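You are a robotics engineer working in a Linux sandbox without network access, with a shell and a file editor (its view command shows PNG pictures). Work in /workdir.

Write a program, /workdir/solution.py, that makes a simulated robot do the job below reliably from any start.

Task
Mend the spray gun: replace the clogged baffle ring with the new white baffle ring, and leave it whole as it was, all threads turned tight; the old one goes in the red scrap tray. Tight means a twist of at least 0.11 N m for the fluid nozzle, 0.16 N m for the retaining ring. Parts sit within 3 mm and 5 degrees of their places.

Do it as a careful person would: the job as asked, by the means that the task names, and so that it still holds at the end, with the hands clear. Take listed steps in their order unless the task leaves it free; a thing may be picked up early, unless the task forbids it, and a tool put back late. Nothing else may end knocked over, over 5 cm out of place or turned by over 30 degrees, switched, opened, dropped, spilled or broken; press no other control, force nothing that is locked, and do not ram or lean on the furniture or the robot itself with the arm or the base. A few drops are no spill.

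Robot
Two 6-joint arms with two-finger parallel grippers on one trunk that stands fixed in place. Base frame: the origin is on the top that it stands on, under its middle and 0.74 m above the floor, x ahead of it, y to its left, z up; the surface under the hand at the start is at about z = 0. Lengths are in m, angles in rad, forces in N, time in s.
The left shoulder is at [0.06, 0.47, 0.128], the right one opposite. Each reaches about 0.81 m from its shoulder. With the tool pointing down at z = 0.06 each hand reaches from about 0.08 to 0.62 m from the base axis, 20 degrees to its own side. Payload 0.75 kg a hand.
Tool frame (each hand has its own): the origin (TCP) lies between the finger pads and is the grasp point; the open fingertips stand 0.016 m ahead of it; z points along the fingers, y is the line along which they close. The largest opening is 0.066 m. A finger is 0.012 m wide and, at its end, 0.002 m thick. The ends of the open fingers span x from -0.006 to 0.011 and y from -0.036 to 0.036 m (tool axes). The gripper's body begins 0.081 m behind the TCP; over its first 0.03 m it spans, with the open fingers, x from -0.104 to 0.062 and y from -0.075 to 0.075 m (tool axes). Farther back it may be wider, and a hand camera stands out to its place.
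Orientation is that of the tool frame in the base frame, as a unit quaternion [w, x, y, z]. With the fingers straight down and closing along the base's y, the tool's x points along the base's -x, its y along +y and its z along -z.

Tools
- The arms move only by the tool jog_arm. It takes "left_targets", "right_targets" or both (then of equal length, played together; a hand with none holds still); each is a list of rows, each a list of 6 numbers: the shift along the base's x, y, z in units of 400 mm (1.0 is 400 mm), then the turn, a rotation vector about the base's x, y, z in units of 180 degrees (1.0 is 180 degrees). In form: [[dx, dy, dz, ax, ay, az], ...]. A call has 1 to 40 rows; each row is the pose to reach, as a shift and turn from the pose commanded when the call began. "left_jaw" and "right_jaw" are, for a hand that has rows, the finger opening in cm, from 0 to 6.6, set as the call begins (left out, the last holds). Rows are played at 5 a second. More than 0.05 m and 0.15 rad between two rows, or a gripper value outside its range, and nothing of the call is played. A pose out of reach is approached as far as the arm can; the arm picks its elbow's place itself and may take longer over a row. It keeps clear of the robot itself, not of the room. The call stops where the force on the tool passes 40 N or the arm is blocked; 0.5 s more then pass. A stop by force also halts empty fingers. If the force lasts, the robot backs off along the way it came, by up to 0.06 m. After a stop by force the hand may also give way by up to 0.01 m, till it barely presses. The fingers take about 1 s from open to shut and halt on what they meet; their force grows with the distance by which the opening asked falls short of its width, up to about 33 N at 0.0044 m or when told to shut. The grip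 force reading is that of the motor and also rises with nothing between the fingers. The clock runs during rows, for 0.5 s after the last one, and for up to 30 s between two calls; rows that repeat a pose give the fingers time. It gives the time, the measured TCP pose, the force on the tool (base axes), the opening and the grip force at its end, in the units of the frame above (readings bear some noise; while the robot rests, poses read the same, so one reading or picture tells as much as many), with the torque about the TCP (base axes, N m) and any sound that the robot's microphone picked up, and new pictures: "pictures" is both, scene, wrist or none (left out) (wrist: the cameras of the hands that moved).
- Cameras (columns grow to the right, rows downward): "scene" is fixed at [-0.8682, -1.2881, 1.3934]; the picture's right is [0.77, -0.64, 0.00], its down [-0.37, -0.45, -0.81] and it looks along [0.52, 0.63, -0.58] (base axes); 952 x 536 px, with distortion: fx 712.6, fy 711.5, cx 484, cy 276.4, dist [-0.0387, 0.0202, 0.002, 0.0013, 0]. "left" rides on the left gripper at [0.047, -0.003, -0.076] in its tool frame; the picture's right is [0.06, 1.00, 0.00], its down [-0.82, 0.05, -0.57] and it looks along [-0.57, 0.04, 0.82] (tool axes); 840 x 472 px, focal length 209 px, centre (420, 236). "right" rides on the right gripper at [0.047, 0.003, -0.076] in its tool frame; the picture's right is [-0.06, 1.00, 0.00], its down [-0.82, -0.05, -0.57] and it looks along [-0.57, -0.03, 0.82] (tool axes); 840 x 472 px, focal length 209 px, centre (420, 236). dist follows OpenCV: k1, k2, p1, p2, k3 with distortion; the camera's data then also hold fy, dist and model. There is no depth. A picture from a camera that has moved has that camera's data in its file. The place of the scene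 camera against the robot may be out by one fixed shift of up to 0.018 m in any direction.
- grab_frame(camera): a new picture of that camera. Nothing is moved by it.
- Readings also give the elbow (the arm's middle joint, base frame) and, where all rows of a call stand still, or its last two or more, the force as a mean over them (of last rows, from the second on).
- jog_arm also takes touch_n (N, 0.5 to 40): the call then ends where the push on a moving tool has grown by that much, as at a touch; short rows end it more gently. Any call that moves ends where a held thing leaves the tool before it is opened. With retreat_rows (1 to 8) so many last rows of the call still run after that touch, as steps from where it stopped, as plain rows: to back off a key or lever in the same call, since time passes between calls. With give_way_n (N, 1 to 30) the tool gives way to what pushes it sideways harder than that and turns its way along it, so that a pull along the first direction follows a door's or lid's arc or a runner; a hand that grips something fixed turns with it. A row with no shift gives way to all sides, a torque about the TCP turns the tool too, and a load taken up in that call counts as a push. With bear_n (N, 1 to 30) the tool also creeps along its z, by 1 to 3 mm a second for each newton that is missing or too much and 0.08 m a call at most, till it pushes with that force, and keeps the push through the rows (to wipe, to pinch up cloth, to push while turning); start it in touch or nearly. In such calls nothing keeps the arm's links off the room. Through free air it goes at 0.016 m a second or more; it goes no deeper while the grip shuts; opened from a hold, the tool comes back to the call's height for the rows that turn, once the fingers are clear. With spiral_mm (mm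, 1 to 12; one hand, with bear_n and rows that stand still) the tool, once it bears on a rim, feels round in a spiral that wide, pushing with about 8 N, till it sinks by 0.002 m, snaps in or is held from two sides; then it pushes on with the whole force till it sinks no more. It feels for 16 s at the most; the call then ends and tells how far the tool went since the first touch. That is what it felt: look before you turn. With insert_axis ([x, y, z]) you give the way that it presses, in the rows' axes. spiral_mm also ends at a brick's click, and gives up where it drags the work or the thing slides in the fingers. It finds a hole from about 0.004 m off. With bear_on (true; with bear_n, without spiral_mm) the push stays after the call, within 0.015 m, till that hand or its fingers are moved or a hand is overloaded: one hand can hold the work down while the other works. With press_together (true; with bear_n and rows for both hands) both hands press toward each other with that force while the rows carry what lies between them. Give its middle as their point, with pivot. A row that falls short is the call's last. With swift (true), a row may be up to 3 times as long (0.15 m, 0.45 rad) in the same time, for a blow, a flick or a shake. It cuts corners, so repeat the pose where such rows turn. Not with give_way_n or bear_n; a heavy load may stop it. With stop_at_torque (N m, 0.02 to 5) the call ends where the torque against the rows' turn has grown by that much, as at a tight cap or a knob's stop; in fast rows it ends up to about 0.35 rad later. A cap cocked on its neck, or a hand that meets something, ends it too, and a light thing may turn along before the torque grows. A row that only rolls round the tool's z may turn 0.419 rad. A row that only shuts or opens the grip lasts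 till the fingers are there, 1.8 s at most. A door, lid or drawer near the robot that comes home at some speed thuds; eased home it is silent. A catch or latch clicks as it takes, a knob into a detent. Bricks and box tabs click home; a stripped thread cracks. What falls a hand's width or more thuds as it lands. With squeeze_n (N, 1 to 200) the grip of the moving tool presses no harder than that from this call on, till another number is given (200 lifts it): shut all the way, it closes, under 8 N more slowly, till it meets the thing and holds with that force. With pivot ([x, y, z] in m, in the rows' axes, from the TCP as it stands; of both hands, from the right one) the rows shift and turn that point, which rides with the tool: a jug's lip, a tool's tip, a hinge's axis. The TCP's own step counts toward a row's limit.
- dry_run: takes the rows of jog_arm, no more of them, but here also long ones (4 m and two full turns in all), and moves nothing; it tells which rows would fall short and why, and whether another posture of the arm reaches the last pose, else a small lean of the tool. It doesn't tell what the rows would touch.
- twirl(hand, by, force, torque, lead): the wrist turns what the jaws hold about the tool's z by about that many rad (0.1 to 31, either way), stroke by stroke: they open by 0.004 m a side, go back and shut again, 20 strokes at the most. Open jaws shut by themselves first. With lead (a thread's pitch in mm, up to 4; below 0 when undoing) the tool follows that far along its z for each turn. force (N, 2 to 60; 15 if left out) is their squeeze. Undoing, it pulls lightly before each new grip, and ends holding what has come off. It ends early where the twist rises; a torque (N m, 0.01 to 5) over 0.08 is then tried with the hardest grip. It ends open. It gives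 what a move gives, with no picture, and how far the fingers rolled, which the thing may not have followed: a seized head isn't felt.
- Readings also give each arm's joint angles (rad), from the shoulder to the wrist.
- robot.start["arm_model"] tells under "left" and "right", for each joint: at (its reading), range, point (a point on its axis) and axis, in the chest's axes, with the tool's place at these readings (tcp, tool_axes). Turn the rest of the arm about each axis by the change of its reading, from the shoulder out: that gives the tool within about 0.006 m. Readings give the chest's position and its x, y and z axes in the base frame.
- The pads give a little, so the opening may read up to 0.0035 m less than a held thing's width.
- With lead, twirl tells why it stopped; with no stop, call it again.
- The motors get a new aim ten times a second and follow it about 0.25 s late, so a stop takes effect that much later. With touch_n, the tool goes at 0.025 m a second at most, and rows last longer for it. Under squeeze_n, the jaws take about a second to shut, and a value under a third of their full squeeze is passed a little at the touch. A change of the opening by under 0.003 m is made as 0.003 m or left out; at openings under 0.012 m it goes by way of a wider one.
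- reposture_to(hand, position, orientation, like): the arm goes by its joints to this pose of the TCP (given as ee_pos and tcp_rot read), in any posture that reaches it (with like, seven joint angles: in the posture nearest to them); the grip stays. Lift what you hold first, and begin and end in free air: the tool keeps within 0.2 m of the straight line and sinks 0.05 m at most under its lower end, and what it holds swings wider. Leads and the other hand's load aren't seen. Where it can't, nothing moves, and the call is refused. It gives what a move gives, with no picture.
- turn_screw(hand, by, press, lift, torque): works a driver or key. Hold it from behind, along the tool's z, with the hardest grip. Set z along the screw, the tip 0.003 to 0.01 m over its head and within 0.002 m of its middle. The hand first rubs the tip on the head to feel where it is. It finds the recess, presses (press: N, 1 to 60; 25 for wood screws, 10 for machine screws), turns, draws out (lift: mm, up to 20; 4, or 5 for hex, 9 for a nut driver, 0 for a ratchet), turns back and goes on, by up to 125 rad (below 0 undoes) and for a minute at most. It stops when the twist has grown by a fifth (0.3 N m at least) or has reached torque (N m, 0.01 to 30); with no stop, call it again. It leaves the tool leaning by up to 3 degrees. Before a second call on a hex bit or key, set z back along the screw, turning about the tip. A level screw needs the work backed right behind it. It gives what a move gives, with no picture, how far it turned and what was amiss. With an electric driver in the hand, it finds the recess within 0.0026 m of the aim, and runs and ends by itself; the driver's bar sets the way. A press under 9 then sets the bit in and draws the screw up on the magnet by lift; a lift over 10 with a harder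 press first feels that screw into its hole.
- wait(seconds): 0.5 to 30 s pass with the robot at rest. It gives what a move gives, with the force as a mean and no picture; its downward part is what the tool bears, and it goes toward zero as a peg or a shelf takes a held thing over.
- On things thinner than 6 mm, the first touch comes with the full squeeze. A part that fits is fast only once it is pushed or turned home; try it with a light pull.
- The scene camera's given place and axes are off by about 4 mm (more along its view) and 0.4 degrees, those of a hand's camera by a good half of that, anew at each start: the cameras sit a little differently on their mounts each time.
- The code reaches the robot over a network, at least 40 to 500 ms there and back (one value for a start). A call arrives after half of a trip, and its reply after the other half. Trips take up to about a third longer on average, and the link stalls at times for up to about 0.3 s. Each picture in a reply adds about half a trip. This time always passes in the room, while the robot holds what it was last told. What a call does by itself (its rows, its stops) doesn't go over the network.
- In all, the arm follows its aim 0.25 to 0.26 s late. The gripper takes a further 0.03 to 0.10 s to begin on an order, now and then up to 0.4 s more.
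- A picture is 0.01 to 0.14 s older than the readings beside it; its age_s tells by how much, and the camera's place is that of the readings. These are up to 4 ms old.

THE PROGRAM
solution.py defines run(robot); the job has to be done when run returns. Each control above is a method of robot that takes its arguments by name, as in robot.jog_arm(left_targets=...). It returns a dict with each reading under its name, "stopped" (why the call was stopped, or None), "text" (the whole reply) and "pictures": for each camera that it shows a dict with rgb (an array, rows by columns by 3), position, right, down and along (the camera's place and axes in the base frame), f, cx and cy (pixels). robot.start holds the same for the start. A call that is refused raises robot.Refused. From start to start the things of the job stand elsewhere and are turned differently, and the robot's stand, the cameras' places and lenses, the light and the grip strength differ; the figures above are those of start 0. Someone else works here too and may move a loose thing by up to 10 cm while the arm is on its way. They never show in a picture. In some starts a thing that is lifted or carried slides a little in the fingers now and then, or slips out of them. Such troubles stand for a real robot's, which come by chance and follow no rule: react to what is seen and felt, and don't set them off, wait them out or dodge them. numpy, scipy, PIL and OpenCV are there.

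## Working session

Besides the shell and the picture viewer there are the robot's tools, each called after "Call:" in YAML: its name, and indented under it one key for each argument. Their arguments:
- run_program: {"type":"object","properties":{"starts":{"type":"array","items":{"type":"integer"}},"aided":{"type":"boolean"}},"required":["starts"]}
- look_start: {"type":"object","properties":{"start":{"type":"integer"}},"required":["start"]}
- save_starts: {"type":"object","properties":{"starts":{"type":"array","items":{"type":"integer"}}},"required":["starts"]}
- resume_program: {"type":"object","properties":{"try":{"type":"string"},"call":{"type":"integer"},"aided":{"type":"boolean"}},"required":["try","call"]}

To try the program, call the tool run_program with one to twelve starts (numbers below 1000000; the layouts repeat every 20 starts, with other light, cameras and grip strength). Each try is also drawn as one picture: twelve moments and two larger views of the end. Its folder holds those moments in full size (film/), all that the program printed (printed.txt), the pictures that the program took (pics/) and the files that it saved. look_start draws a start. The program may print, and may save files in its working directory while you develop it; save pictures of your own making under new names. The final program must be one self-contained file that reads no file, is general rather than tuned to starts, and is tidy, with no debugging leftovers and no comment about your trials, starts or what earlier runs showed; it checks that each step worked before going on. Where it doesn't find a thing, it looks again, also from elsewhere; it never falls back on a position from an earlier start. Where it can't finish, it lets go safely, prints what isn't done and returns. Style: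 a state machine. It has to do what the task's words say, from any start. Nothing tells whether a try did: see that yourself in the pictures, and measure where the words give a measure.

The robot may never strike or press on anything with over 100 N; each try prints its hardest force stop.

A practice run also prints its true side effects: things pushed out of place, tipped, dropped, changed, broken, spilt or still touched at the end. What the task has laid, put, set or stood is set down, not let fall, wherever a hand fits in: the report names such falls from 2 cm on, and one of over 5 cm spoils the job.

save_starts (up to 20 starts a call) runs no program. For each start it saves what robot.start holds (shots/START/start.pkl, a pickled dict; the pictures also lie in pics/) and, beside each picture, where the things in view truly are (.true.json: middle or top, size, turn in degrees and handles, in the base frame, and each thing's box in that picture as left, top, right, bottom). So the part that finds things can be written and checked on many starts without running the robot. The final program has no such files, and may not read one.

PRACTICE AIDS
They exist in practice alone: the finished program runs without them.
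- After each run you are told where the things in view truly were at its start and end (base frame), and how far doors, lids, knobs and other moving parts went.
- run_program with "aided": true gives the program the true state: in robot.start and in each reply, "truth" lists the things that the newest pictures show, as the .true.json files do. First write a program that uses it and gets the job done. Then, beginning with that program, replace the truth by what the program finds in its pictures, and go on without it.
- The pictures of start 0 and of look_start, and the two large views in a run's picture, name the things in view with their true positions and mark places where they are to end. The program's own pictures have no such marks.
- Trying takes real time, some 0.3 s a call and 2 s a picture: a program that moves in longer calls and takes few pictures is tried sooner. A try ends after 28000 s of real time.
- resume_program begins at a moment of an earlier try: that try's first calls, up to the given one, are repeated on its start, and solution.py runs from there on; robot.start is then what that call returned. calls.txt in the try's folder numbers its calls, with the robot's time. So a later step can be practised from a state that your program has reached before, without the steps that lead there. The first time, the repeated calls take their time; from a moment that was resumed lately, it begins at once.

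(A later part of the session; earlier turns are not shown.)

```bash
cd /workdir; cat src/45_eye.py src/50_shop.py
```

```text
class Hand(Arm):
    """An arm with its camera. The arm's readings are off by an amount that depends on its posture,
    so the hand keeps its corrections station by station."""

    GIVE = [0, 1.5 * DEG, 2 * DEG, 1.5 * MM, 0.4 * MM, 1.2 * MM]       # how a part may settle between the pads

    def __init__(self, robot, side):
        super().__init__(robot, side)
        self.mount, self.mounts = MOUNTS[side], []
        self.station, self.corrections = None, {}
        self.bearing = self.error                               # the error at the last thorough look
        self.part = self.held = None                            # what it holds, and its body in the tool frame
        self.slid = False

    @property
    def camera(self):
        return self.pose @ self.mount

    def switch(self, station):
        self.corrections[self.station] = self.error, self.sag.copy()
        self.station = station
        self.error, self.sag = self.corrections.get(station, (self.error, self.sag))

    def view(self):
        """A new picture, with the fingers and what they hold measured and covered."""
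        view = View(self.robot.grab_frame(camera=self.side)['pictures'][self.side])
        view.cover_fingers(self.mount, self.gap)
        if self.held:
            self.measure_held(view)
            view.cover(self.mount, self.held)
        return view

    def calibrate(self):
        """Find how the camera sits on its mount from the outline of the open fingers. Light and background
        can mislead, so this tells of success only once two pictures agree."""
        view = self.view()
        view.covered[:] = 0
        fingers = Body([Finger(1, self.gap), Finger(-1, self.gap)], Pose())
        mount = view.fit(MOUNTS[self.side], Pose(), slack(0.15, 0.15, 2, 3), [fingers], COARSE)
        if fingers.seen(0.6, 20):
            self.mounts.append((fingers.support / fingers.edges, mount))
            share, self.mount = max(self.mounts, key=lambda entry: entry[0])
            return share > 0.85 and sum(np.linalg.norm(other.t - self.mount.t) < MM for _, other in self.mounts) > 1
        return False

    def hold(self, part, pose):
        """Note that the fingers have shut on a part that lay at a pose: they have drawn it square to the pads."""
        inside = self.pose.inv() @ pose
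        inside = inside.nudged(np.r_[np.cross(inside.R[:, 2], unit(inside.R[:, 2] * [1, 0, 1])), 0, -inside.t[1], 0])
        self.part, self.held, self.slid = part, Body(part.body(pose).solids, inside, self.GIVE), False
        self.held.prior = inside

    def measure_held(self, view):
        """Follow the held part as it settles between the pads; where it fits badly, see if it has slid."""
        def sought(solids, pose, reach, prior=None):
            twist, score = view.search(self.mount, [Body(solids, pose)], np.array([0, 0, 0, reach[0], 0, reach[1]]) * MM,
                                       slack(1, 1, 0.7, 1))
            body = Body(solids, pose.nudged(twist), self.GIVE)
            body.prior = prior or body.pose
            return score, body

        def fitted(body):
            view.fit(Pose(), self.mount, slack(), [body], FINE)
            return body

        pose, shape, middle = self.held.pose, self.part.shape, Pose(t=self.held.pose(self.part.middle))
        body = fitted(sought(self.held.solids, pose, (2, 1), self.held.prior)[1])
        if not body.seen(0.7, 15):
            stayed = fitted(sought(shape, body.pose, (2, 2))[1])
            swung = [middle @ Pose(rot([0, angle * DEG, 0])) @ middle.inv() @ pose for angle in range(-42, 43, 6)]
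            moved = fitted(max((sought(shape, other, (12, 12)) for other in swung), key=lambda guess: guess[0])[1])
            if moved.seen(0.65, 20) and moved.support / moved.edges > stayed.support / (stayed.edges + 1) + 0.25:
                body, self.slid = moved, True
        if body.seen(0.4, 12):
            self.held = body

    def locate(self, view, station, known=None):
        """Look for a station all over a picture. Gives its pose or None, and corrects the tool's tilt and height."""
        self.error = self.error * [1, 1, 0, 0, 0, 1]
        guesses, fits = [], []
        for patch in view.blobs(self.camera, station.colour, station.mark[2], 150)[:4]:
            centre = np.median(patch, axis=0)
            if 0.03 < centre[0] < 0.47 and abs(centre[1]) < 0.55 and (not known or np.linalg.norm(centre - known.t) < 0.22):
                for yaw in np.arange(0, station.period, 10 * DEG):
                    body = Body(station.solids, Pose.upright(*centre - rot(UP * yaw) @ station.mark, yaw))
                    twist, score = view.search(self.camera, [body], slack(xy=48), slack(xy=6), span=4.5)
                    guesses.append((score, body.pose.nudged(twist)))
        guesses = [pose for _, pose in sorted(guesses, key=lambda guess: -guess[0])[:6]]
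        play = slack(2, 0, 0, 6)
        for pose in guesses + ([known] if known else []):
            body = Body(station.solids, pose, slack(0, 10, 40))
            body.pose = pose.nudged(view.search(self.camera, [body], slack(0, 6, 16), slack(0, 2, 2), span=2)[0])
            tool = view.fit(self.pose, self.mount, play, [body], MEDIUM if pose is known else COARSE[2:])
            surprise = ((tool.twist_from(self.pose) / (play + 1e-3)) ** 2).sum()
            if body.seen(0.38, 25):
                fits.append((body.support - 0.4 * body.edges - 2 * surprise + 5 * (pose is known), body.pose, tool))
        if not fits:
            return None
        _, pose, tool = max(fits, key=lambda fit: fit[0])
        self.error = self.bearing = tool.twist_from(self.read)
        return pose


# ---------------------------------------------------------------- workshop

PLAY = {FINE[0]: slack(0.15, 0.3, 1, 1), MEDIUM[0]: slack(1, 1, 3, 3), COARSE[0]: slack(3, 2, 12, 6)}


class Workshop:
    """The two hands, what is known of the things on the bench, and how to look at them."""

    CRUISE = 0.235
    LOOKOUTS = [(0.18, 0.12, 0), (0.18, 0.3, 0), (0.32, 0.2, 0), (0.2, 0.0, 60), (0.25, 0.25, 90), (0.1, 0.25, 0)]

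    def __init__(self, robot):
        self.robot = robot
        self.right, self.left = self.hands = Hand(robot, 'right'), Hand(robot, 'left')
        self.bodies = {BENCH: Body([], Pose())}     # station or part: its body
        self.places = {}                            # part: its station, the hand that holds it, or None if lost

    def parts_at(self, place):
        return [part for part in self.places if self.places[part] is place]

    def note(self, part, place, pose):
        self.places[part], self.bodies[part] = place, Body(part.solids, pose)

    def on_gun(self, z, yaw=0.0):
        return self.bodies[GUN].pose @ Pose.upright(0, 0, z, yaw)

    def support(self, point):
        """Where a part at a point of the bench would belong, and at what height it would lie."""
        for station in (BOARD, TRAY, GUN):
            plate, local = station.solids[0], self.bodies[station].pose.inv()(point)
            if station is BOARD and np.linalg.norm((local - PIN)[:2]) < 6 * MM:
                return BOARD, PIN[2]
            if (plate.low < local)[:2].all() and (local < plate.high)[:2].all():
                return BENCH if station is GUN else station, station.floor
        return BENCH, 0.0

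    def clearance(self, part, point):
        """The room between a part at a point of the bench and the other small things there."""
        others = [(self.bodies[other].pose.t, other.radius) for other, place in self.places.items()
                  if other is not part and place in (BOARD, TRAY, BENCH)]
        if part is not NEW_BAFFLE:
            others.append((self.bodies[BOARD].pose(PIN), PIN_RADIUS))
        return min((np.linalg.norm((middle - point)[:2]) - radius - part.radius for middle, radius in others), default=1)

    # -- looking

    def sight(self, hand, station):
        """Take a picture and place the station by it, with all that is on it. Over the bare bench,
        the nearest station, if in sight, serves to level the hand."""
        if station is BENCH:
            self.sight(hand, min((BOARD, TRAY, GUN), key=lambda near: np.linalg.norm(self.bodies[near].pose.t - hand.pose.t)))
            return True
        known = self.bodies[station].pose if station in self.bodies else None
        pose = hand.locate(hand.view(), station, known)
        if pose and known:
            pose = Pose.upright(*pose.t, known.yaw + wrap(pose.yaw - known.yaw, station.period))
            for part in self.parts_at(station):
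                self.bodies[part].pose = pose @ known.inv() @ self.bodies[part].pose
        if pose:
            self.bodies[station] = Body(station.solids, pose)
        return pose is not None

    def lookouts(self, hand):
        """Take the hand to one place after another from which it sees its side of the bench."""
        mirror = 1 if hand is self.left else -1
        self.retire(self.left if hand is self.right else self.right)
        for x, y, heading in self.LOOKOUTS:
            pose = Pose(downward(-mirror * heading * DEG), [x, mirror * y, 0.27])
            if hand.reach(pose) is not None:
                hand.glide(pose)
                yield

    def find(self, hand, station):
        """Look for a station from where the hand is, then from elsewhere."""
        if not any(self.sight(hand, station) for _ in itertools.chain([None], self.lookouts(hand))):
            raise Trouble(f'the {station.name} is not to be seen')

    def look(self, hand, focus=None, reaches=MEDIUM):
        """Correct the hand's pose against its station; measure the part in focus and tell if it is seen."""
        view, station = hand.view(), hand.station
        base, target = self.bodies[station], [self.bodies[focus]] if focus else []
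        parts = self.parts_at(station)
        others = [self.bodies[part] for part in parts if part is not focus]
        if station is GUN:
            others.insert(0, Body(POST if parts else NECK, base.pose))
        else:
            others = [body.shadow() for body in others]
        fixed, veil = [base] + others, [body.shadow() for body in target]

        def fitted(bodies, schedule, start):
            prior = hand.read.nudged(hand.bearing) if reaches is FINE else hand.pose
            return view.fit(prior, hand.mount, PLAY[reaches[0]], bodies, schedule, start)

        if reaches is FINE:
            tool = fitted(fixed + veil, FINE, hand.pose)
        else:
            options = []
            for start in (hand.pose, fitted([base] + [body.shadow() for body in others] + veil, reaches, hand.pose)):
                if station is GUN:
                    start = self.centre_head(view, start, hand.mount, others + target, reaches is COARSE)
                tool = fitted(fixed + (target if station is GUN else veil), MEDIUM[2:], start)
                options.append((sum(body.support for body in fixed + target) - 2 * len(options), base.seen(0.3, 10), tool))
            _, steady, tool = max(options, key=lambda option: option[0])
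            if not steady and station is not BENCH:
                raise Trouble(f'the {station.name} is not where it was')
        seen = False
        if focus:
            body, before = target[0], target[0].pose
            self.aim_at(view, tool @ hand.mount, focus, fixed, reaches is FINE)
            closer = fitted(fixed + target, FINE, tool)
            seen, body.slack, body.prior = body.seen(0.4, 12), slack(), None
            tool, body.pose = (closer, body.pose) if seen else (tool, before)
        hand.error = tool.twist_from(hand.read)
        if reaches is not FINE:
            hand.bearing = hand.error
        return seen

    @staticmethod
    def centre_head(view, tool, mount, head, wide):
        """The vice alone leaves the tilt in doubt: swing the tool about its foot till the head fits too."""
        for reach, step, span in [(slack(7, z=6), slack(0.4, z=3), 2)] * wide + [(slack(1.2), slack(0.2), 1)]:
            twist, score = view.search(tool @ mount, head, reach, step, span=span)
            if score > 0.2:
                tool = head[0].pose @ head[0].pose.nudged(twist).inv() @ tool
        return tool

    def aim_at(self, view, camera, part, others, fine):
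        """Give a part its slack, and bring its outline close to where the picture shows it."""
        body, turn = self.bodies[part], bool(part.period) * (6 if fine else 21)
        if self.places[part] is GUN:
            body.pose = body.prior = Pose.upright(*self.on_gun(body.pose.t[2]).t, body.pose.yaw)
            body.slack = slack(0.5, turn, 0.2, 0.7 if fine else 2)
            reach = slack(0, turn, 0.5, 1.5 if fine else 6)
        else:
            body.slack = slack(0, turn, 3, 0.3)
            reach = slack(0, turn, 2 if fine else 10, 0)
        twist, _ = view.search(camera, [body], reach, slack(1, 3, 0.5, 0.5), others)
        body.pose = body.pose.nudged(twist)

    def watch(self, hand, part, reaches=MEDIUM):
        """Look, and insist on seeing the part."""
        if not self.look(hand, part, reaches) and not self.look(hand, part, COARSE):
            if self.places[part] is not GUN:
                self.places[part] = None
            raise Trouble(f'the {part.name} is not where it was')

    def spot(self, hand, part):
        """Search the bench under the camera for a part, and note where it lies."""
        view, camera, guesses = hand.view(), hand.camera, []
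        scenery = [self.bodies[GUN].shadow()]
        for tile in grid(slack(xy=150), slack(xy=30)):
            point = (camera.t + hand.pose.t) / 2 + tile[3:]
            body = Body(part.solids, Pose(t=[*point[:2], self.support(point)[1]]))
            twist, score = view.search(camera, [body], slack(xy=16), slack(xy=2), scenery, span=1.5)
            guesses.append((score, body.pose.nudged(twist).t))
        guesses = [guess for guess in guesses if self.clearance(part, guess[1]) > -8 * MM]
        fits = []
        for _, point in sorted(guesses, key=lambda guess: -guess[0])[:6]:
            body = Body(part.solids, Pose(t=[*point[:2], self.support(point)[1]]), slack(0, 5 * bool(part.period), 3, 3))
            twist, _ = view.search(camera, [body], slack(0, part.period / 2 / DEG, 3), slack(1, 5, 0.75), scenery)
            body.pose = body.pose.nudged(twist)
            view.fit(hand.pose, hand.mount, slack(), [body] + scenery, FINE)
            if body.seen(0.5, 20):
                fits.append((body.support - 0.4 * body.edges, body.pose))
        if fits:
            pose = max(fits, key=lambda fit: fit[0])[1]
            place, z = self.support(pose.t)
            point = camera.t + (pose.t - camera.t) * (camera.t[2] - z) / (camera.t[2] - pose.t[2])
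            self.note(part, place, Pose.upright(*point, pose.yaw))
        return bool(fits)

    def review(self, hand):
        """See that the parts at the hand's station are still in their places; look round for those that are not."""
        for part in self.parts_at(hand.station):
            if not self.look(hand, part, COARSE) and self.bodies[part].edges > 25 and not self.spot(hand, part):
                self.places[part] = None

    def seek(self, hand, part):
        """Search for a lost part: where it was last, then ever farther from there."""
        last = self.bodies[part].pose
        if np.linalg.norm(last.t - self.on_gun(part.clear).t) < 0.08:
            self.visit_gun(hand, part)
            for z in np.arange(part.rest, part.clear, 10 * MM):
                self.note(part, GUN, Pose.upright(*self.on_gun(z).t, last.yaw))
                if self.look(hand, part, COARSE) and self.bodies[part].seen(0.55, 20):
                    return
            self.note(part, None, last)
        self.rise(hand)
        hand.jaws(0.066)
        points = [last.t + step[3:] for step in grid(slack(xy=360), slack(xy=90))]
        points = [point[:2] for point in points if 0.08 < point[0] < 0.38 and abs(point[1]) < 0.5]
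        for point in sorted(points, key=lambda point: np.linalg.norm(point - last.t[:2])):
            poses = [Pose(downward(heading), [*point, z]) for z in (0.12, self.CRUISE)
                     for heading in np.roll([0.0, 90, -90], int(point.sum() / 0.09)) * DEG]
            for pose in [pose for pose in poses if self.ease(hand, pose) < 2 and not self.crowding(pose, RING)][:1]:
                self.rise(hand)
                hand.switch(BENCH)
                hand.glide(Pose(pose.R, [*point, self.CRUISE]))
                hand.glide(pose)
                self.sight(hand, BENCH)
                if self.spot(hand, part):
                    return
        raise Trouble(f'the {part.name} is nowhere to be seen')

    # -- getting about

    def rise(self, hand):
        """Go straight up, out of harm's way, as far as the arm reaches."""
        for z in np.arange(self.CRUISE, hand.pose.t[2] + 0.015, -0.01):
            target = Pose(hand.pose.R, [*hand.pose.t[:2], z])
            joints = hand.reach(target)
            if joints is not None and joints[2] > 0.55:
                return hand.glide(target)

    def retire(self, hand):
        """Take a hand to its own side of the bench."""
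        home = hand.shoulder * [0, 0.9, 0] + [0.25, 0, 0.29]
        if np.linalg.norm(hand.pose.t - home) > 0.04:
            self.rise(hand)
            hand.switch(None)
            hand.glide(Pose(downward(0), home))

    def visit(self, hand, station, vantage):
        """Go to the pose `vantage()` over a station, and take bearings there."""
        if hand.station is not station:
            if station is GUN:
                self.retire(self.left if hand is self.right else self.right)
            self.rise(hand)
            hand.switch(station)
        elif np.linalg.norm((vantage().t - hand.pose.t)[:2]) > 0.01:
            self.rise(hand)
        for _ in range(3):
            hand.glide(vantage())
            self.find(hand, station)
            if np.linalg.norm(vantage().t - hand.pose.t) < 0.035:
                return
        raise Trouble(f'the {hand.side} hand does not get over the {station.name}')

    def ease(self, hand, pose):
        """What speaks against a tool pose: a stretched elbow or a wrist near its stops. Infinite out of reach."""
        joints = hand.reach(pose)
        if joints is None:
            return np.inf
        return 10 * (max(0, 0.8 - joints[2]) + max(0, abs(joints[5]) - 2.6) + max(0, joints[4] - 2.05))

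    def strain_at_gun(self, hand, pose):
        """`ease`, and how badly the camera sees the vice: it is best seen to one side of the hand,
        and leaves the picture as the camera's side of the hand goes down."""
        aslant = abs(wrap(pose.yaw - self.bodies[GUN].pose.yaw - np.pi))
        return self.ease(hand, pose) + abs(aslant - 90 * DEG) / (45 * DEG) + 10 * max(0, -pose.R[2, 0] - 0.25)

    def stance(self, hand, part):
        """The heading and the least lean with which a hand works on a part at the gun."""
        best = (np.inf,)
        for lean in np.array([0, -8, 8, -16, 16, -24, 24, -32, -40]) * DEG:
            for heading in np.arange(0, 360, 15) * DEG if best[0] > abs(lean) / (8 * DEG) else []:
                pose = Pose(downward(heading, lean), self.on_gun(part.clear + 0.04).t)
                best = min(best, (self.strain_at_gun(hand, pose) + abs(lean) / (8 * DEG), heading, lean))
        if best[0] == np.inf:
            raise Trouble(f'the gun is out of reach for the {hand.side} arm')
        return best[1:]

    def visit_gun(self, hand, part):
        stance = self.stance(hand, part)
        self.visit(hand, GUN, lambda: Pose(downward(*stance), self.on_gun(part.clear + 0.04).t))
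        return stance

    def crowding(self, pose, part):
        """How far the gripper at a pose cuts into a margin around the gun and the other parts."""
        half = part.width / 2 / MM + 7
        probes = [[3, half, 14, 4], [2, half + 6, -4, 10], [0, half + 14, -22, 16], [0, 65, -95, 15], [50, 0, -85, 20],
                  [-92, 0, -97, 16], [-55, 0, -97, 16]]
        probes = np.array(probes + [[x, -y, z, r] for x, y, z, r in probes[:4]]) * MM
        points = pose(probes[:, :3])
        gun = self.bodies[GUN].pose
        posts = [(gun([x * MM, 0, top * MM]), radius * MM)
                 for x, top, radius in [(0, 191, 25), (22, 125, 22), (-40, 112, 20), (-82, 112, 50), (-130, 95, 22)]]
        posts += [(self.bodies[other].pose([0, 0, other.height]), other.radius)
                  for other, place in self.places.items() if other is not part and place in (BOARD, TRAY, BENCH)]
        posts.append((self.bodies[BOARD].pose(PIN + UP * 7 * MM), PIN_RADIUS * (part is not NEW_BAFFLE)))
        clear = min((np.maximum(np.linalg.norm((points - top)[:, :2], axis=1) - radius, points[:, 2] - top[2])
                     - probes[:, 3]).min() for top, radius in posts)
        return max(0, 12 * MM - clear) / (3 * MM)
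```

```bash
cd /workdir; cat src/60_job.py; cat dev/h2.py dev/b.sh dev/drop.py dev/sub.py
```

```text
# --------------------------------------------------------------------- job

class Job(Workshop):
    """The steps of the job. Each first sees whether it is still needed, so it can be begun again."""

    CARRY_N, TURN_N = 25, 200           # squeeze
    STROKE = 2.6                        # the wrist rolls this far to either side of its middle

    def survey(self):
        for hand in self.hands:
            hand.anchor(Pose(downward(0), hand.read.t))
            hand.jaws(0.066)
        for hand in self.hands:
            if not any(hand.calibrate() for _ in itertools.chain([None], self.lookouts(hand))) and not hand.mounts:
                raise Trouble(f'the {hand.side} camera does not show its fingers')
        self.find(self.right, GUN)
        self.find(self.right, BOARD)
        self.retire(self.left)
        self.find(self.left, TRAY)
        for part in (OLD_BAFFLE, NOZZLE, CAP, RING):
            self.note(part, GUN, self.on_gun(part.home))
        self.visit(self.right, BOARD, lambda: Pose(downward(0), self.bodies[BOARD].pose.t + UP * 0.2))
        board = self.bodies[BOARD]
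        self.right.glide(Pose(downward(0), board.pose.t + UP * 0.12))
        self.look(self.right, reaches=COARSE)
        view = self.right.view()
        ends = view.project(self.right.camera.inv()(board.pose([PIN, PIN * [-1, -1, 1]])))
        wood = view.sample(cv2.blur(view.material('wood'), (9, 9)), ends[None])[0]
        board.pose = board.pose @ Pose.upright(0, 0, 0, np.pi * wood.argmin())
        self.note(NEW_BAFFLE, BOARD, board.pose @ Pose(t=PIN))
        self.review(self.right)

    # -- grasping and setting down

    def grip(self, hand, part, squeeze):
        hand.jaws(0, squeeze)
        if not -2.8 * MM < hand.gap - part.width < 2 * MM:
            hand.jaws(part.width + 14 * MM)
            raise Trouble(f'the fingers did not shut on the {part.name}')

    def pick(self, hand, part):
        """Take a part from where it is and lift it clear."""
        place = self.places[part]
        if place is hand:
            return
        if place is GUN:
            heading, lean = self.visit_gun(hand, part)
        else:
            lean = self.stance(hand, part)[1] if part is not OLD_BAFFLE else 0.0
            heading = self.grasp_heading(hand, part, lean)
            self.visit(hand, place, lambda: Pose(downward(heading), [*self.bodies[part].pose.t[:2], 0.2]))

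        def grasp(lift):
            return Pose.upright(*self.bodies[part].pose.t + UP * lift, heading) @ part.grasp(lean)

        hand.jaws(part.width + 16 * MM)
        if place is not GUN:
            hand.glide(grasp(0.06))
        if place is BENCH:
            self.spot(hand, part)
        self.watch(hand, part, COARSE)
        for lift in (22 * MM, 10 * MM, 0):
            hand.settle(grasp(lift), 2.5 if lift else 1.2)
            self.watch(hand, part)
        hand.settle(grasp(0))
        self.grip(hand, part, self.CARRY_N)
        hand.hold(part.solids, self.bodies[part].pose)
        self.places[part] = hand
        self.lift(hand, part)
        self.check_grip(hand, part)

    def lift(self, hand, part):
        """Raise the held part in small steps till it is clear of what it stood on."""
        start = hand.pose
        way = part.clear - (start @ hand.held.pose).t[2] if hand.station is GUN else 8 * MM
        for lift in np.arange(4 * MM, way + 6 * MM, 6 * MM):
            hand.trim(start.shifted(UP * lift))
            if hand.pose.t[2] < start.t[2] + lift - 10 * MM:
                self.release(hand, part)
                raise Trouble(f'the {part.name} is stuck')

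    def grasp_heading(self, hand, part, lean):
        """The heading for taking a part off the board: clear of its neighbours, and fit for the gun."""
        pose = self.bodies[part].pose

        def cost(heading):
            tool = Pose.upright(*pose.t, heading) @ part.grasp(lean)
            total = self.crowding(tool, part) + self.ease(hand, tool) + 0.2 * abs(wrap(heading - 0.7))
            if part.period:
                total += self.placing(hand, part, tool.inv() @ pose)[0]
            return total

        return min(np.arange(0, 360, 15) * DEG, key=cost)

    def placing(self, hand, part, inside):
        """The best of the turns that a held part may have on the gun, as (cost, turn)."""
        return min((self.strain_at_gun(hand, self.on_gun(part.clear + 0.015, yaw) @ inside.inv())
                    + bool(part.period and yaw), yaw) for yaw in np.arange(0, 2 * np.pi, part.period or 15 * DEG))

    def check_grip(self, hand, part):
        if abs(hand.gap - part.width) > 4 * MM:
            raise Trouble(f'the {part.name} is no longer between the fingers')
        self.bodies[part].pose = hand.pose @ hand.held.pose

    def release(self, hand, part):
        pose = hand.pose @ hand.held.pose
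        hand.jaws(part.width + 14 * MM)
        hand.held = None
        if hand.station is GUN and part.rest < pose.t[2] < part.guided:
            pose.t[2] = (pose.t[2] + part.rest) / 2
        self.note(part, hand.station, Pose.upright(*pose.t, pose.yaw))

    def free_spot(self, part, station):
        """A place in a station's frame with room for a part, as near to its usual one as may be."""
        spots = [step[3:] for step in grid([0, 0, 0, 0.085, 0.03, 0], [1, 1, 1, 0.017, 0.015, 1])] if station is BOARD else []
        usual = np.array([part.spot, 0, 0])

        def cost(spot):
            return np.linalg.norm(spot - usual) + 20 * max(0, 10 * MM - self.clearance(part, self.bodies[station].pose(spot)))

        return min([usual] + spots, key=cost) + UP * station.floor

    def set_down(self, hand, part, station):
        """Lower the held part onto the floor of a station."""
        def over(lift, yaw):
            return self.bodies[station].pose @ Pose.upright(*spot + UP * lift, yaw) @ hand.held.pose.inv()

        def cost(yaw):
            tool = over(0, yaw)
            awkward = abs(np.cos(tool.yaw - self.bodies[TRAY].pose.yaw)) if station is TRAY else 0.2 * abs(wrap(tool.yaw - 0.7))
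            return self.crowding(tool, part) + self.ease(hand, tool) + awkward

        spot = self.free_spot(part, station)
        turn = min(np.arange(0, 360, 15) * DEG, key=cost)
        self.visit(hand, station, lambda: Pose(downward(over(0, turn).yaw), [*over(0, turn).t[:2], 0.2]))
        self.check_grip(hand, part)
        hand.glide(over(0.06, turn))
        self.look(hand, reaches=COARSE)
        self.review(hand)
        if (spot != self.free_spot(part, station)).any():
            raise Trouble(f'the place for the {part.name} is taken')
        hand.settle(over(0.015, turn), 3)
        self.look(hand)
        for lift in (8 * MM, 3 * MM):
            hand.trim(over(lift, turn))
        self.look(hand, reaches=FINE)
        hand.trim(over(-1.5 * MM, turn), learn=0)
        self.check_grip(hand, part)
        self.release(hand, part)
        body = self.bodies[part]
        body.pose = Pose.upright(*body.pose.t[:2], station.floor, body.pose.yaw)
        hand.glide(hand.pose.shifted(UP * 0.04))
        self.watch(hand, part)

    def put_away(self, part, station):
        """Lift a part off the gun and set it down on the board or in the tray."""
        hand = self.left if station is TRAY else self.right
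        if self.places[part] is None:
            self.seek(hand, part)
        if self.places[part] is not station:
            self.pick(hand, part)
            self.set_down(hand, part, station)

    def fit(self, part):
        """Put a part onto the gun's head."""
        hand = self.right
        if self.places[part] is None:
            self.seek(hand, part)
        if self.places[part] is GUN and self.bodies[part].pose.t[2] < part.rest + 3 * MM:
            return
        self.pick(hand, part)
        yaw = self.placing(hand, part, hand.held.pose)[1]

        def over(z):
            return self.on_gun(z, yaw) @ hand.held.pose.inv()

        def height():
            return (hand.pose @ hand.held.pose).t[2]

        self.visit(hand, GUN, lambda: over(part.clear + 0.02))
        self.check_grip(hand, part)
        self.look(hand, reaches=COARSE)
        for _ in range(4):
            hand.settle(over(part.clear + 5 * MM), 2)
            self.look(hand)
            for _ in range(4):
                hand.settle(over(part.clear))
                self.look(hand, reaches=FINE)
                if hand.miss(over(part.clear)) < 1.6:
                    break
            self.check_grip(hand, part)
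            catches = 0
            while height() > part.rest + MM and catches < 4:
                before = height()
                hand.trim(over(max(before - 4 * MM, part.rest - 2 * MM)), learn=0)
                self.look(hand, reaches=FINE)
                if height() > before - 1.5 * MM:
                    if height() < part.guided:
                        break
                    hand.stir(over(height() - 2 * MM), (1 + 0.5 * catches) * MM)
                    self.look(hand, reaches=FINE)
                catches = catches + 1 if height() > before - 1.5 * MM else 0
            if height() < part.guided:
                self.release(hand, part)
                self.watch(hand, part)
                if self.bodies[part].pose.t[2] > part.rest + 3 * MM:
                    raise Trouble(f'the {part.name} does not settle on the gun')
                return
            for z in np.arange(height() + 4 * MM, part.clear, 6 * MM):
                hand.trim(over(z))
        raise Trouble(f'the {part.name} does not go onto the gun')

    # -- threads

    def turner(self, part):
        """Bring the hand that can stand straight over the gun to a threaded part."""
        pose = Pose(downward(0), self.on_gun(0.185).t)
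        hand = min(self.hands, key=lambda hand: self.ease(hand, pose) + 0.3 * (hand is self.left))
        if hand.station is not GUN:
            self.visit_gun(hand, part)
        hand.jaws(part.width + 14 * MM)
        self.watch(hand, part, COARSE)
        return hand

    def take_hold(self, hand, part, tips, wrist):
        """Shut the fingers on a part on the gun, with their tips at a height, the wrist at an angle
        and the wrist's axis on the gun's."""
        def centred(lift=0.0):
            return Pose(downward(hand.pose.yaw), self.on_gun(tips + 16 * MM + lift).t)

        if hand.pose.t[2] > centred(0.015).t[2]:
            hand.glide(centred(0.012))
            self.watch(hand, part)
        hand.roll(wrist - hand.joints[5])
        self.watch(hand, part)
        for _ in range(3):
            hand.settle(centred())
            self.watch(hand, part, FINE)
            if hand.miss(centred()) < 1.8:
                break
        if hand.miss(centred()) > 4:
            raise Trouble(f'the {hand.side} hand does not get around the {part.name}')
        self.grip(hand, part, self.TURN_N)

    def take_thread(self, hand, part, wrist):
        self.take_hold(hand, part, self.bodies[part].pose.t[2] + part.tip, wrist)

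    def unscrew(self, part):
        """Turn a part till it has risen off its thread, and a little more."""
        if self.places[part] is not GUN:
            return
        hand = self.turner(part)
        for _ in range(9):
            before = self.bodies[part].pose.t[2]
            self.take_thread(hand, part, self.STROKE)
            hand.roll(-2 * self.STROKE)
            hand.jaws(part.width + 14 * MM)
            self.watch(hand, part)
            if part.rest - 2 * MM < self.bodies[part].pose.t[2] < before + 0.45 * MM:
                return
        raise Trouble(f'the {part.name} does not come loose')

    def tighten(self, part):
        """Screw a part down in short steps till the twist is well over what counts as tight."""
        hand, efforts = self.turner(part), []
        for _ in range(9):
            self.take_thread(hand, part, -self.STROKE)
            hand.roll(0.05, press=2 * MM)
            twists = [0.0]
            while hand.joints[5] < self.STROKE and min(twists[-2:]) < 1.55 * part.tight:
                hand.roll(0.04 if twists[-1] > 0.045 else 0.13)
                efforts.append(hand.effort())
                twists.append(efforts[-1] - min(np.median(efforts), 0.06))
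            hand.roll(-0.02)
            hand.jaws(part.width + 14 * MM)
            self.watch(hand, part)
            if np.sort(twists)[-3:].mean() > 1.3 * part.tight:
                if self.bodies[part].pose.t[2] > part.home + 2.5 * MM:
                    raise Trouble(f'the {part.name} binds before it is home')
                return
        raise Trouble(f'the {part.name} does not get tight')

    def askew(self, part):
        return wrap(self.bodies[part].pose.yaw - self.bodies[GUN].pose.yaw, part.period)

    def align(self, part):
        """Turn a part that lies loose on the gun till it stands as the head had it."""
        hand = next((hand for hand in self.hands if hand.station is GUN), None) or self.turner(part)
        for _ in range(5):
            self.watch(hand, part)
            if abs(self.askew(part)) < 2 * DEG:
                return
            tips = part.home + part.tip
            if self.places[RING] is GUN:
                tips = self.bodies[RING].pose.t[2] + RING.height + 4 * MM
            hand = self.turner(RING if self.places[RING] is GUN else part)
            self.take_hold(hand, part, tips, np.clip(hand.joints[5], -2.4, 2.4))
            hand.roll(self.askew(part))
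            hand.jaws(RING.width + 14 * MM)
        raise Trouble(f'the {part.name} does not stay straight')

    def loosen(self, part):
        hand = self.turner(part)
        self.take_thread(hand, part, self.STROKE)
        hand.roll(-np.pi)
        hand.jaws(part.width + 14 * MM)

    def check_cap(self):
        self.watch(self.turner(RING), CAP)
        if abs(self.askew(CAP)) > 4 * DEG:
            raise Trouble(f'the {CAP.name} has turned along with the ring')

    def finish(self):
        for hand in self.hands:
            self.retire(hand)

    def recover(self):
        """Get the hands free, and note what they no longer hold."""
        for hand in self.hands:
            hand.play([hand.aim])
            for part in self.parts_at(hand):
                pose = hand.pose @ hand.held.pose
                if abs(hand.gap - part.width) > 4 * MM:
                    hand.held = None
                    self.note(part, None, pose)
                elif hand.station is GUN and pose.t[2] < part.guided:
                    self.release(hand, part)
                else:
                    self.lift(hand, part)
            if not hand.held:
                hand.jaws(min(0.066, hand.gap + 14 * MM))
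            self.rise(hand)
            if hand.adrift:
                hand.anchor(hand.read)
            hand.switch(None)


# name: (step, its arguments, the next state, the state to go back to after trouble)
STATES = {
    'find the things': (Job.survey, (), 'unscrew the ring', 'find the things'),
    'unscrew the ring': (Job.unscrew, (RING,), 'take off the ring', 'unscrew the ring'),
    'take off the ring': (Job.put_away, (RING, BOARD), 'take off the cap', 'unscrew the ring'),
    'take off the cap': (Job.put_away, (CAP, BOARD), 'unscrew the nozzle', 'take off the cap'),
    'unscrew the nozzle': (Job.unscrew, (NOZZLE,), 'take off the nozzle', 'unscrew the nozzle'),
    'take off the nozzle': (Job.put_away, (NOZZLE, BOARD), 'scrap the old baffle', 'unscrew the nozzle'),
    'scrap the old baffle': (Job.put_away, (OLD_BAFFLE, TRAY), 'fit the new baffle', 'scrap the old baffle'),
    'fit the new baffle': (Job.fit, (NEW_BAFFLE,), 'align the new baffle', 'fit the new baffle'),
    'align the new baffle': (Job.align, (NEW_BAFFLE,), 'fit the nozzle', 'fit the new baffle'),
    'fit the nozzle': (Job.fit, (NOZZLE,), 'tighten the nozzle', 'fit the nozzle'),
    'tighten the nozzle': (Job.tighten, (NOZZLE,), 'fit the cap', 'fit the nozzle'),
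    'fit the cap': (Job.fit, (CAP,), 'fit the ring', 'fit the cap'),
    'fit the ring': (Job.fit, (RING,), 'align the cap', 'fit the ring'),
    'align the cap': (Job.align, (CAP,), 'tighten the ring', 'fit the ring'),
    'tighten the ring': (Job.tighten, (RING,), 'check the cap', 'fit the ring'),
    'check the cap': (Job.check_cap, (), 'clear the hands', 'loosen the ring'),
    'loosen the ring': (Job.loosen, (RING,), 'align the cap', 'loosen the ring'),
    'clear the hands': (Job.finish, (), None, 'clear the hands'),
}


# ---- dev harness
import pickle as _pickle, io as _io, sys as _sys, traceback as _tb, time as _time
np.set_printoptions(precision=1,suppress=True,linewidth=220)
U=np.r_[[DEG]*3,[MM]*3]
class Recorder:
    def __init__(s, robot, n0=0):
        s._r = robot; s.Refused = robot.Refused; s.start = robot.start; s.log = []; s.n = n0; s.truth={}; s.pic=None
        s._keep('start', {}, robot.start)
    def _keep(s, name, kw, rep):
        d = {k: v for k, v in rep.items() if k not in('pictures','text')}
        d['pictures'] = {c: {k: v for k, v in p.items() if k != 'rgb'} for c, p in (rep.get('pictures') or {}).items()}
        for c, p in (rep.get('pictures') or {}).items():
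            d['pictures'][c]['sum'] = int(np.asarray(p['rgb'])[::7, ::7].sum()); s.pic=d
        d['call'] = name; d['args'] = kw; d['n'] = s.n
        for t in rep.get('truth') or []:
            if 'centre' in t:
                old=s.truth.get(t['name']);t['n']=s.n
                if old and JOB and 'tilt' in t:
                    part=next((p for p in JOB.places if _TN.get(p.name,p.name)==t['name']),None);w=JOB.places.get(part);t['w']=id(w)
                    if not isinstance(w,Hand) and old.get('w',id(w))==id(w) and (np.linalg.norm(np.subtract(old['centre'],t['centre']))>.005 or abs(t['tilt']-old['tilt'])>12): note('MOVED',t['name'],old['centre'],'->',t['centre'],old['yaw'],t['yaw'],'tilt',t['tilt'],'since',old['n'])
                    if isinstance(w,Hand) and w.held and name=='grab_frame' and np.linalg.norm((w.pose@w.held.pose)([0,0,part.height/2])-t['centre'])>.03: note('SLIPPED',t['name'],t['centre'],'tilt',t['tilt'])
                s.truth[t['name']]=t
        if rep.get('sound') and 'none' not in str(rep['sound']).lower(): note('SOUND',rep['sound'])
        s.log.append(d)
    def __getattr__(s, name):
        f = getattr(s._r, name)
        def g(**kw):
            rep = f(**kw); s.n += 1; s._keep(name, kw, rep); return rep
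        return g
REC=JOB=None;TRACE=[];NOTES=[]
def trace(*a): TRACE.append(f'{REC.n if REC else 0:4d} '+' '.join(map(str,a)))
def note(*a): trace(*a);NOTES.append(TRACE[-1])
def _consts():
    c={k:v for k,v in globals().items() if isinstance(v,(Part,Station,type)) and getattr(v,'__module__',None)==Pose.__module__}
    c.update({k+'.%d'%round(t/DEG):s for k,v in list(c.items()) if isinstance(v,Part) for t,s in v.postures.items() if t})
    c.update({k+'.s':v.solids for k,v in list(c.items()) if isinstance(v,(Part,Station))});c['REC']=REC;return c
def dump(o):
    ids={id(v):k for k,v in _consts().items()};f=_io.BytesIO();p=_pickle.Pickler(f);p.persistent_id=lambda x:ids.get(id(x));p.dump(o);return f.getvalue()
def undump(b):
    u=_pickle.Unpickler(_io.BytesIO(b));u.persistent_load=_consts().__getitem__;o=u.load()
    for h in o[0].hands:
        if not hasattr(h,'signs'):
            s=np.sign(h.axes[0,2]);h.signs=S=np.array([s,1,1,s,1,s]);h.rest=h.rest*S;h.axes=h.axes*S[:,None];h.joints=h.joints*S;h.aim=h.aim*S;h.sag=h.sag*S
            h.corrections={k:(e,g*S) for k,(e,g) in h.corrections.items()}
        for k,v in dict(slid=False,part=None,mounts=[]).items(): h.__dict__.setdefault(k,v)
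    o[0].__dict__.setdefault('leaflet',np.zeros((0,3)))
    return o
_TN={'air cap':'brass air cap'}
def _name(b): 
    return next((k for k,v in globals().items() if isinstance(v,(Part,Station)) and (v.solids is b.solids or any(s is b.solids for s in getattr(v,'postures',{}).values()))),'NECK' if b.solids in (NECK,POST) else None)
def _truth(part):
    t=REC.truth.get(_TN.get(part.name,part.name))
    return f" true {np.array(t['centre'][:2])*1000} z{t['foot_top_z'][0]*1000:.0f} y{t['yaw']:.0f} t{t['tilt']}" if t and t['n']==REC.n else ''
_fit=View.fit
def _fit2(self,tool,mount,ts,bodies,reaches,start=None):
    out=_fit(self,tool,mount,ts,bodies,reaches,start);Workshop.last=[(_name(b),b.pose.R,b.pose.t,b.support,b.edges) for b in bodies if _name(b)];return out
View.fit=_fit2
def _record(job,hand,tag,extra=''):
    held=next((p for p,w in job.places.items() if w is hand),None);st=hand.station;B=job.bodies
    d=REC.pic;W=hand.pose;M=hand.mount
    cn={id(v):k for k,v in _consts().items()}
    d.update(shape=bool(hand.held and hand.held.solids is held.shape),tag=tag,state=job.dev_state,fit=(W.R,W.t,M.R,M.t),gap=hand.gap,bodies=[(cn[id(k)],b.pose.R,b.pose.t) for k,b in B.items() if k is st or job.places.get(k) is st],held=hand.held and (cn[id(held)],hand.held.pose.R,hand.held.pose.t))
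    s=f'{hand.side[0]} {tag} {extra}'
    if st in B:
        rel=B[st].pose.inv()@W;s+=f' rel{rel.t/MM} h{W.yaw/DEG:.0f} '+' '.join(f'{n[:3]}{a:.0f}/{b:.0f}' for n,_,_,a,b in Workshop.last if b)
        if hand.held:
            p=rel@hand.held.pose;s+=f' | held{p.t/MM} tl{p.R[:2,2]/DEG} in{hand.held.pose.t/MM} {hand.held.support:.0f}/{hand.held.edges:.0f}'+(f' y{wrap(p.yaw,np.pi)/DEG:.1f}' if held is CAP else '')+_truth(held)
    trace(s)
_look=Workshop.look
def _look2(self,hand,focus=None,reaches=MEDIUM):
    ok='FAIL'
    try: ok=bool(_look(self,hand,focus,reaches));return ok
    finally:
        _record(self,hand,'look%d'%reaches[0],ok if focus or ok=='FAIL' else '')
        if focus:
            REC.pic['focus']=_name(self.bodies[focus])
            p=self.bodies[hand.station].pose.inv()@self.bodies[focus].pose;TRACE[-1]+=f' | {focus.name.split()[-1]}{p.t/MM}'+(f' y{wrap(p.yaw,focus.period)/DEG:.1f}' if focus.period else '')+_truth(focus)
            if ok is not True: NOTES.append(TRACE[-1])
Workshop.look=_look2
_sight=Workshop.sight
def _sight2(self,hand,station):
    if station is BENCH: return _sight(self,hand,station)
    ok=_sight(self,hand,station);b=self.bodies.get(station);Workshop.last=[]
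    _record(self,hand,'sight',f'{station.name} {ok} {b and b.pose.t[:2]/MM} {b and round(b.pose.yaw/DEG)} err{hand.error/U}');return ok
Workshop.sight=_sight2
_spot=Workshop.spot
def _spot2(self,hand,part):
    ok=_spot(self,hand,part);_record(self,hand,'spot',f'{part.name} {ok} {self.bodies[part].pose.t/MM}'+_truth(part));NOTES.append(TRACE[-1]);return ok
Workshop.spot=_spot2
_grip=Job.grip
def _grip2(self,hand,part,sq):
    try: _grip(self,hand,part,sq)
    finally: trace('grip',part.name,'%.1f'%(hand.gap/MM))
Job.grip=_grip2
_stir=Arm.stir
def _stir2(self,t,r): trace('stir',r/MM);_stir(self,t,r)
Arm.stir=_stir2
_eff=Arm.effort
def _eff2(self):
    e=_eff(self)
    if ' eff' not in TRACE[-1]: trace('eff')
    TRACE[-1]+=' %.0f'%(e*100);return e
Arm.effort=_eff2
def run(robot):
    global REC,JOB
    st=globals().get('STATE');marks={}
    REC=Recorder(robot,st[0] if st else 0)
    if st:
        job,state=undump(st[1])
        for h in job.hands: h.bearing=h.error;h.adrift=False
    else: job,state=Job(REC),'find the things'
    JOB=job;troubles=0;t0=_time.process_time()
    try:
        while state and state!=globals().get('STOP'):
            job.dev_state=state;marks[REC.n]=dump((job,state));trace('==',state)
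            step,args,nxt,back=STATES[state]
            try: globals().get('HOOK',lambda *a:0)(job,state);step(job,*args);state=nxt
            except (Trouble,robot.Refused) as e:
                note('TROUBLE',state,':',e);troubles+=1
                if troubles>globals().get('TROUBLES',0): break
                job.recover();state=back
        else: job.dev_state=state;marks[REC.n]=dump((job,state))
    except ValueError as e: (str(e) and note(_tb.format_exc()[-900:]))
    except Exception: note(_tb.format_exc()[-900:])
    finally:
        _pickle.dump(REC.log,open('log.pkl','wb'));_pickle.dump(marks,open('marks.pkl','wb'));open('trace.txt','w').write('\n'.join(TRACE)+'\n')
        print('\n'.join(x[:200] for x in NOTES[:4]+NOTES[4:][-3:]));print('END',state,REC.n,'cpu %.0f'%(_time.process_time()-t0))
#!/bin/bash
# b.sh [RUN CALL] [extra python]
cd /workdir; cat src/[1-6]* dev/h2.py > solution.py
if [ -n "$2" ]; then python3 -c "
import pickle,glob
m=pickle.load(open(glob.glob('runs/$1*/marks.pkl')[0],'rb'));print('STATE=',($2,m[$2]))" >> solution.py; shift; shift; fi
echo "$1" >> solution.py; python3 -m py_compile solution.py
def drop(job,part,rng):
    h=job.right;job.pick(h,part);job.rise(h)
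    while 1:
        p=np.r_[rng.uniform(.12,.34),rng.uniform(-.36,-.09),.225];T=Pose(downward(rng.uniform(-180,180)*DEG,rng.choice([-1,1])*rng.uniform(45,100)*DEG),p)
        if job.ease(h,T)<.5 and not job.crowding(T,part) and job.clearance(part,p)>.03 and all(np.linalg.norm((p-job.bodies[o].pose.t)[:2])>.07 for o in job.parts_at(None)): break
    h.glide(Pose(downward(h.pose.yaw),p+UP*.02));h.glide(T);h.switch(BENCH)
    way=rot(UP*rng.uniform(0,7))[0];path=[h.solve(h.pose.shifted(way*.015*k),h.joints) for k in range(1,4)]
    try: h.play([q+h.sag for q in path if q is not None]+[h.aim]*0 or [h.aim],jaw=.066);h.jaws(.066)
    except Trouble: pass
    h.held=None;job.note(part,None,Pose(t=p));h.anchor(h.read);h.glide(Pose(downward(0),p+UP*.02));return p
def tr(part): return REC.truth.get(_TN.get(part.name,part.name))
def HOOK(job,state):
    import os,time
    rng=np.random.default_rng(SEED);h=job.right;D=[]
    for part in (RING,CAP,NOZZLE,NEW_BAFFLE):
        try: D.append((part,drop(job,part,rng)))
        except Trouble as e: note('skip',part.name,e);job.recover()
    NOTES.clear()
    for _ in job.lookouts(h):
        job.sight(h,BENCH)
    for part,p in D:
        t=tr(part);c=np.array(t['centre']);NOTES.append(f"{part.name} {c*1000} tilt {t['tilt']} yaw {t['yaw']} way {np.linalg.norm((c-p)[:2])*1000:.0f}")
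        for z,lean in ((.2,0),(.11,0),(.07,-35)):
            poses=[Pose(downward(hd*DEG,lean*DEG),[*c[:2],z]) for hd in rng.permutation(np.arange(0,360,30))]
            poses=[q for q in poses if job.ease(h,q)<1 and not job.crowding(q,part) and c[0]<.38]
            if poses and c[2]>-.02:
                try: job.rise(h);h.glide(Pose(poses[0].R,[*c[:2],.22]));h.glide(poses[0]);job.sight(h,BENCH)
                except Trouble as e: job.recover()
    raise ValueError
def sub(p,*pairs):
    p='/workdir/'+p;s=open(p).read()
    for a,b in pairs:
        if isinstance(a,tuple):
            i=s.index(a[0]);j=s.index(a[1],i) if a[1] else len(s);s=s[:i]+b+s[j:]
        else:
            assert a in s,a
            s=s.replace(a,b)
    open(p,'w').write(s)
```

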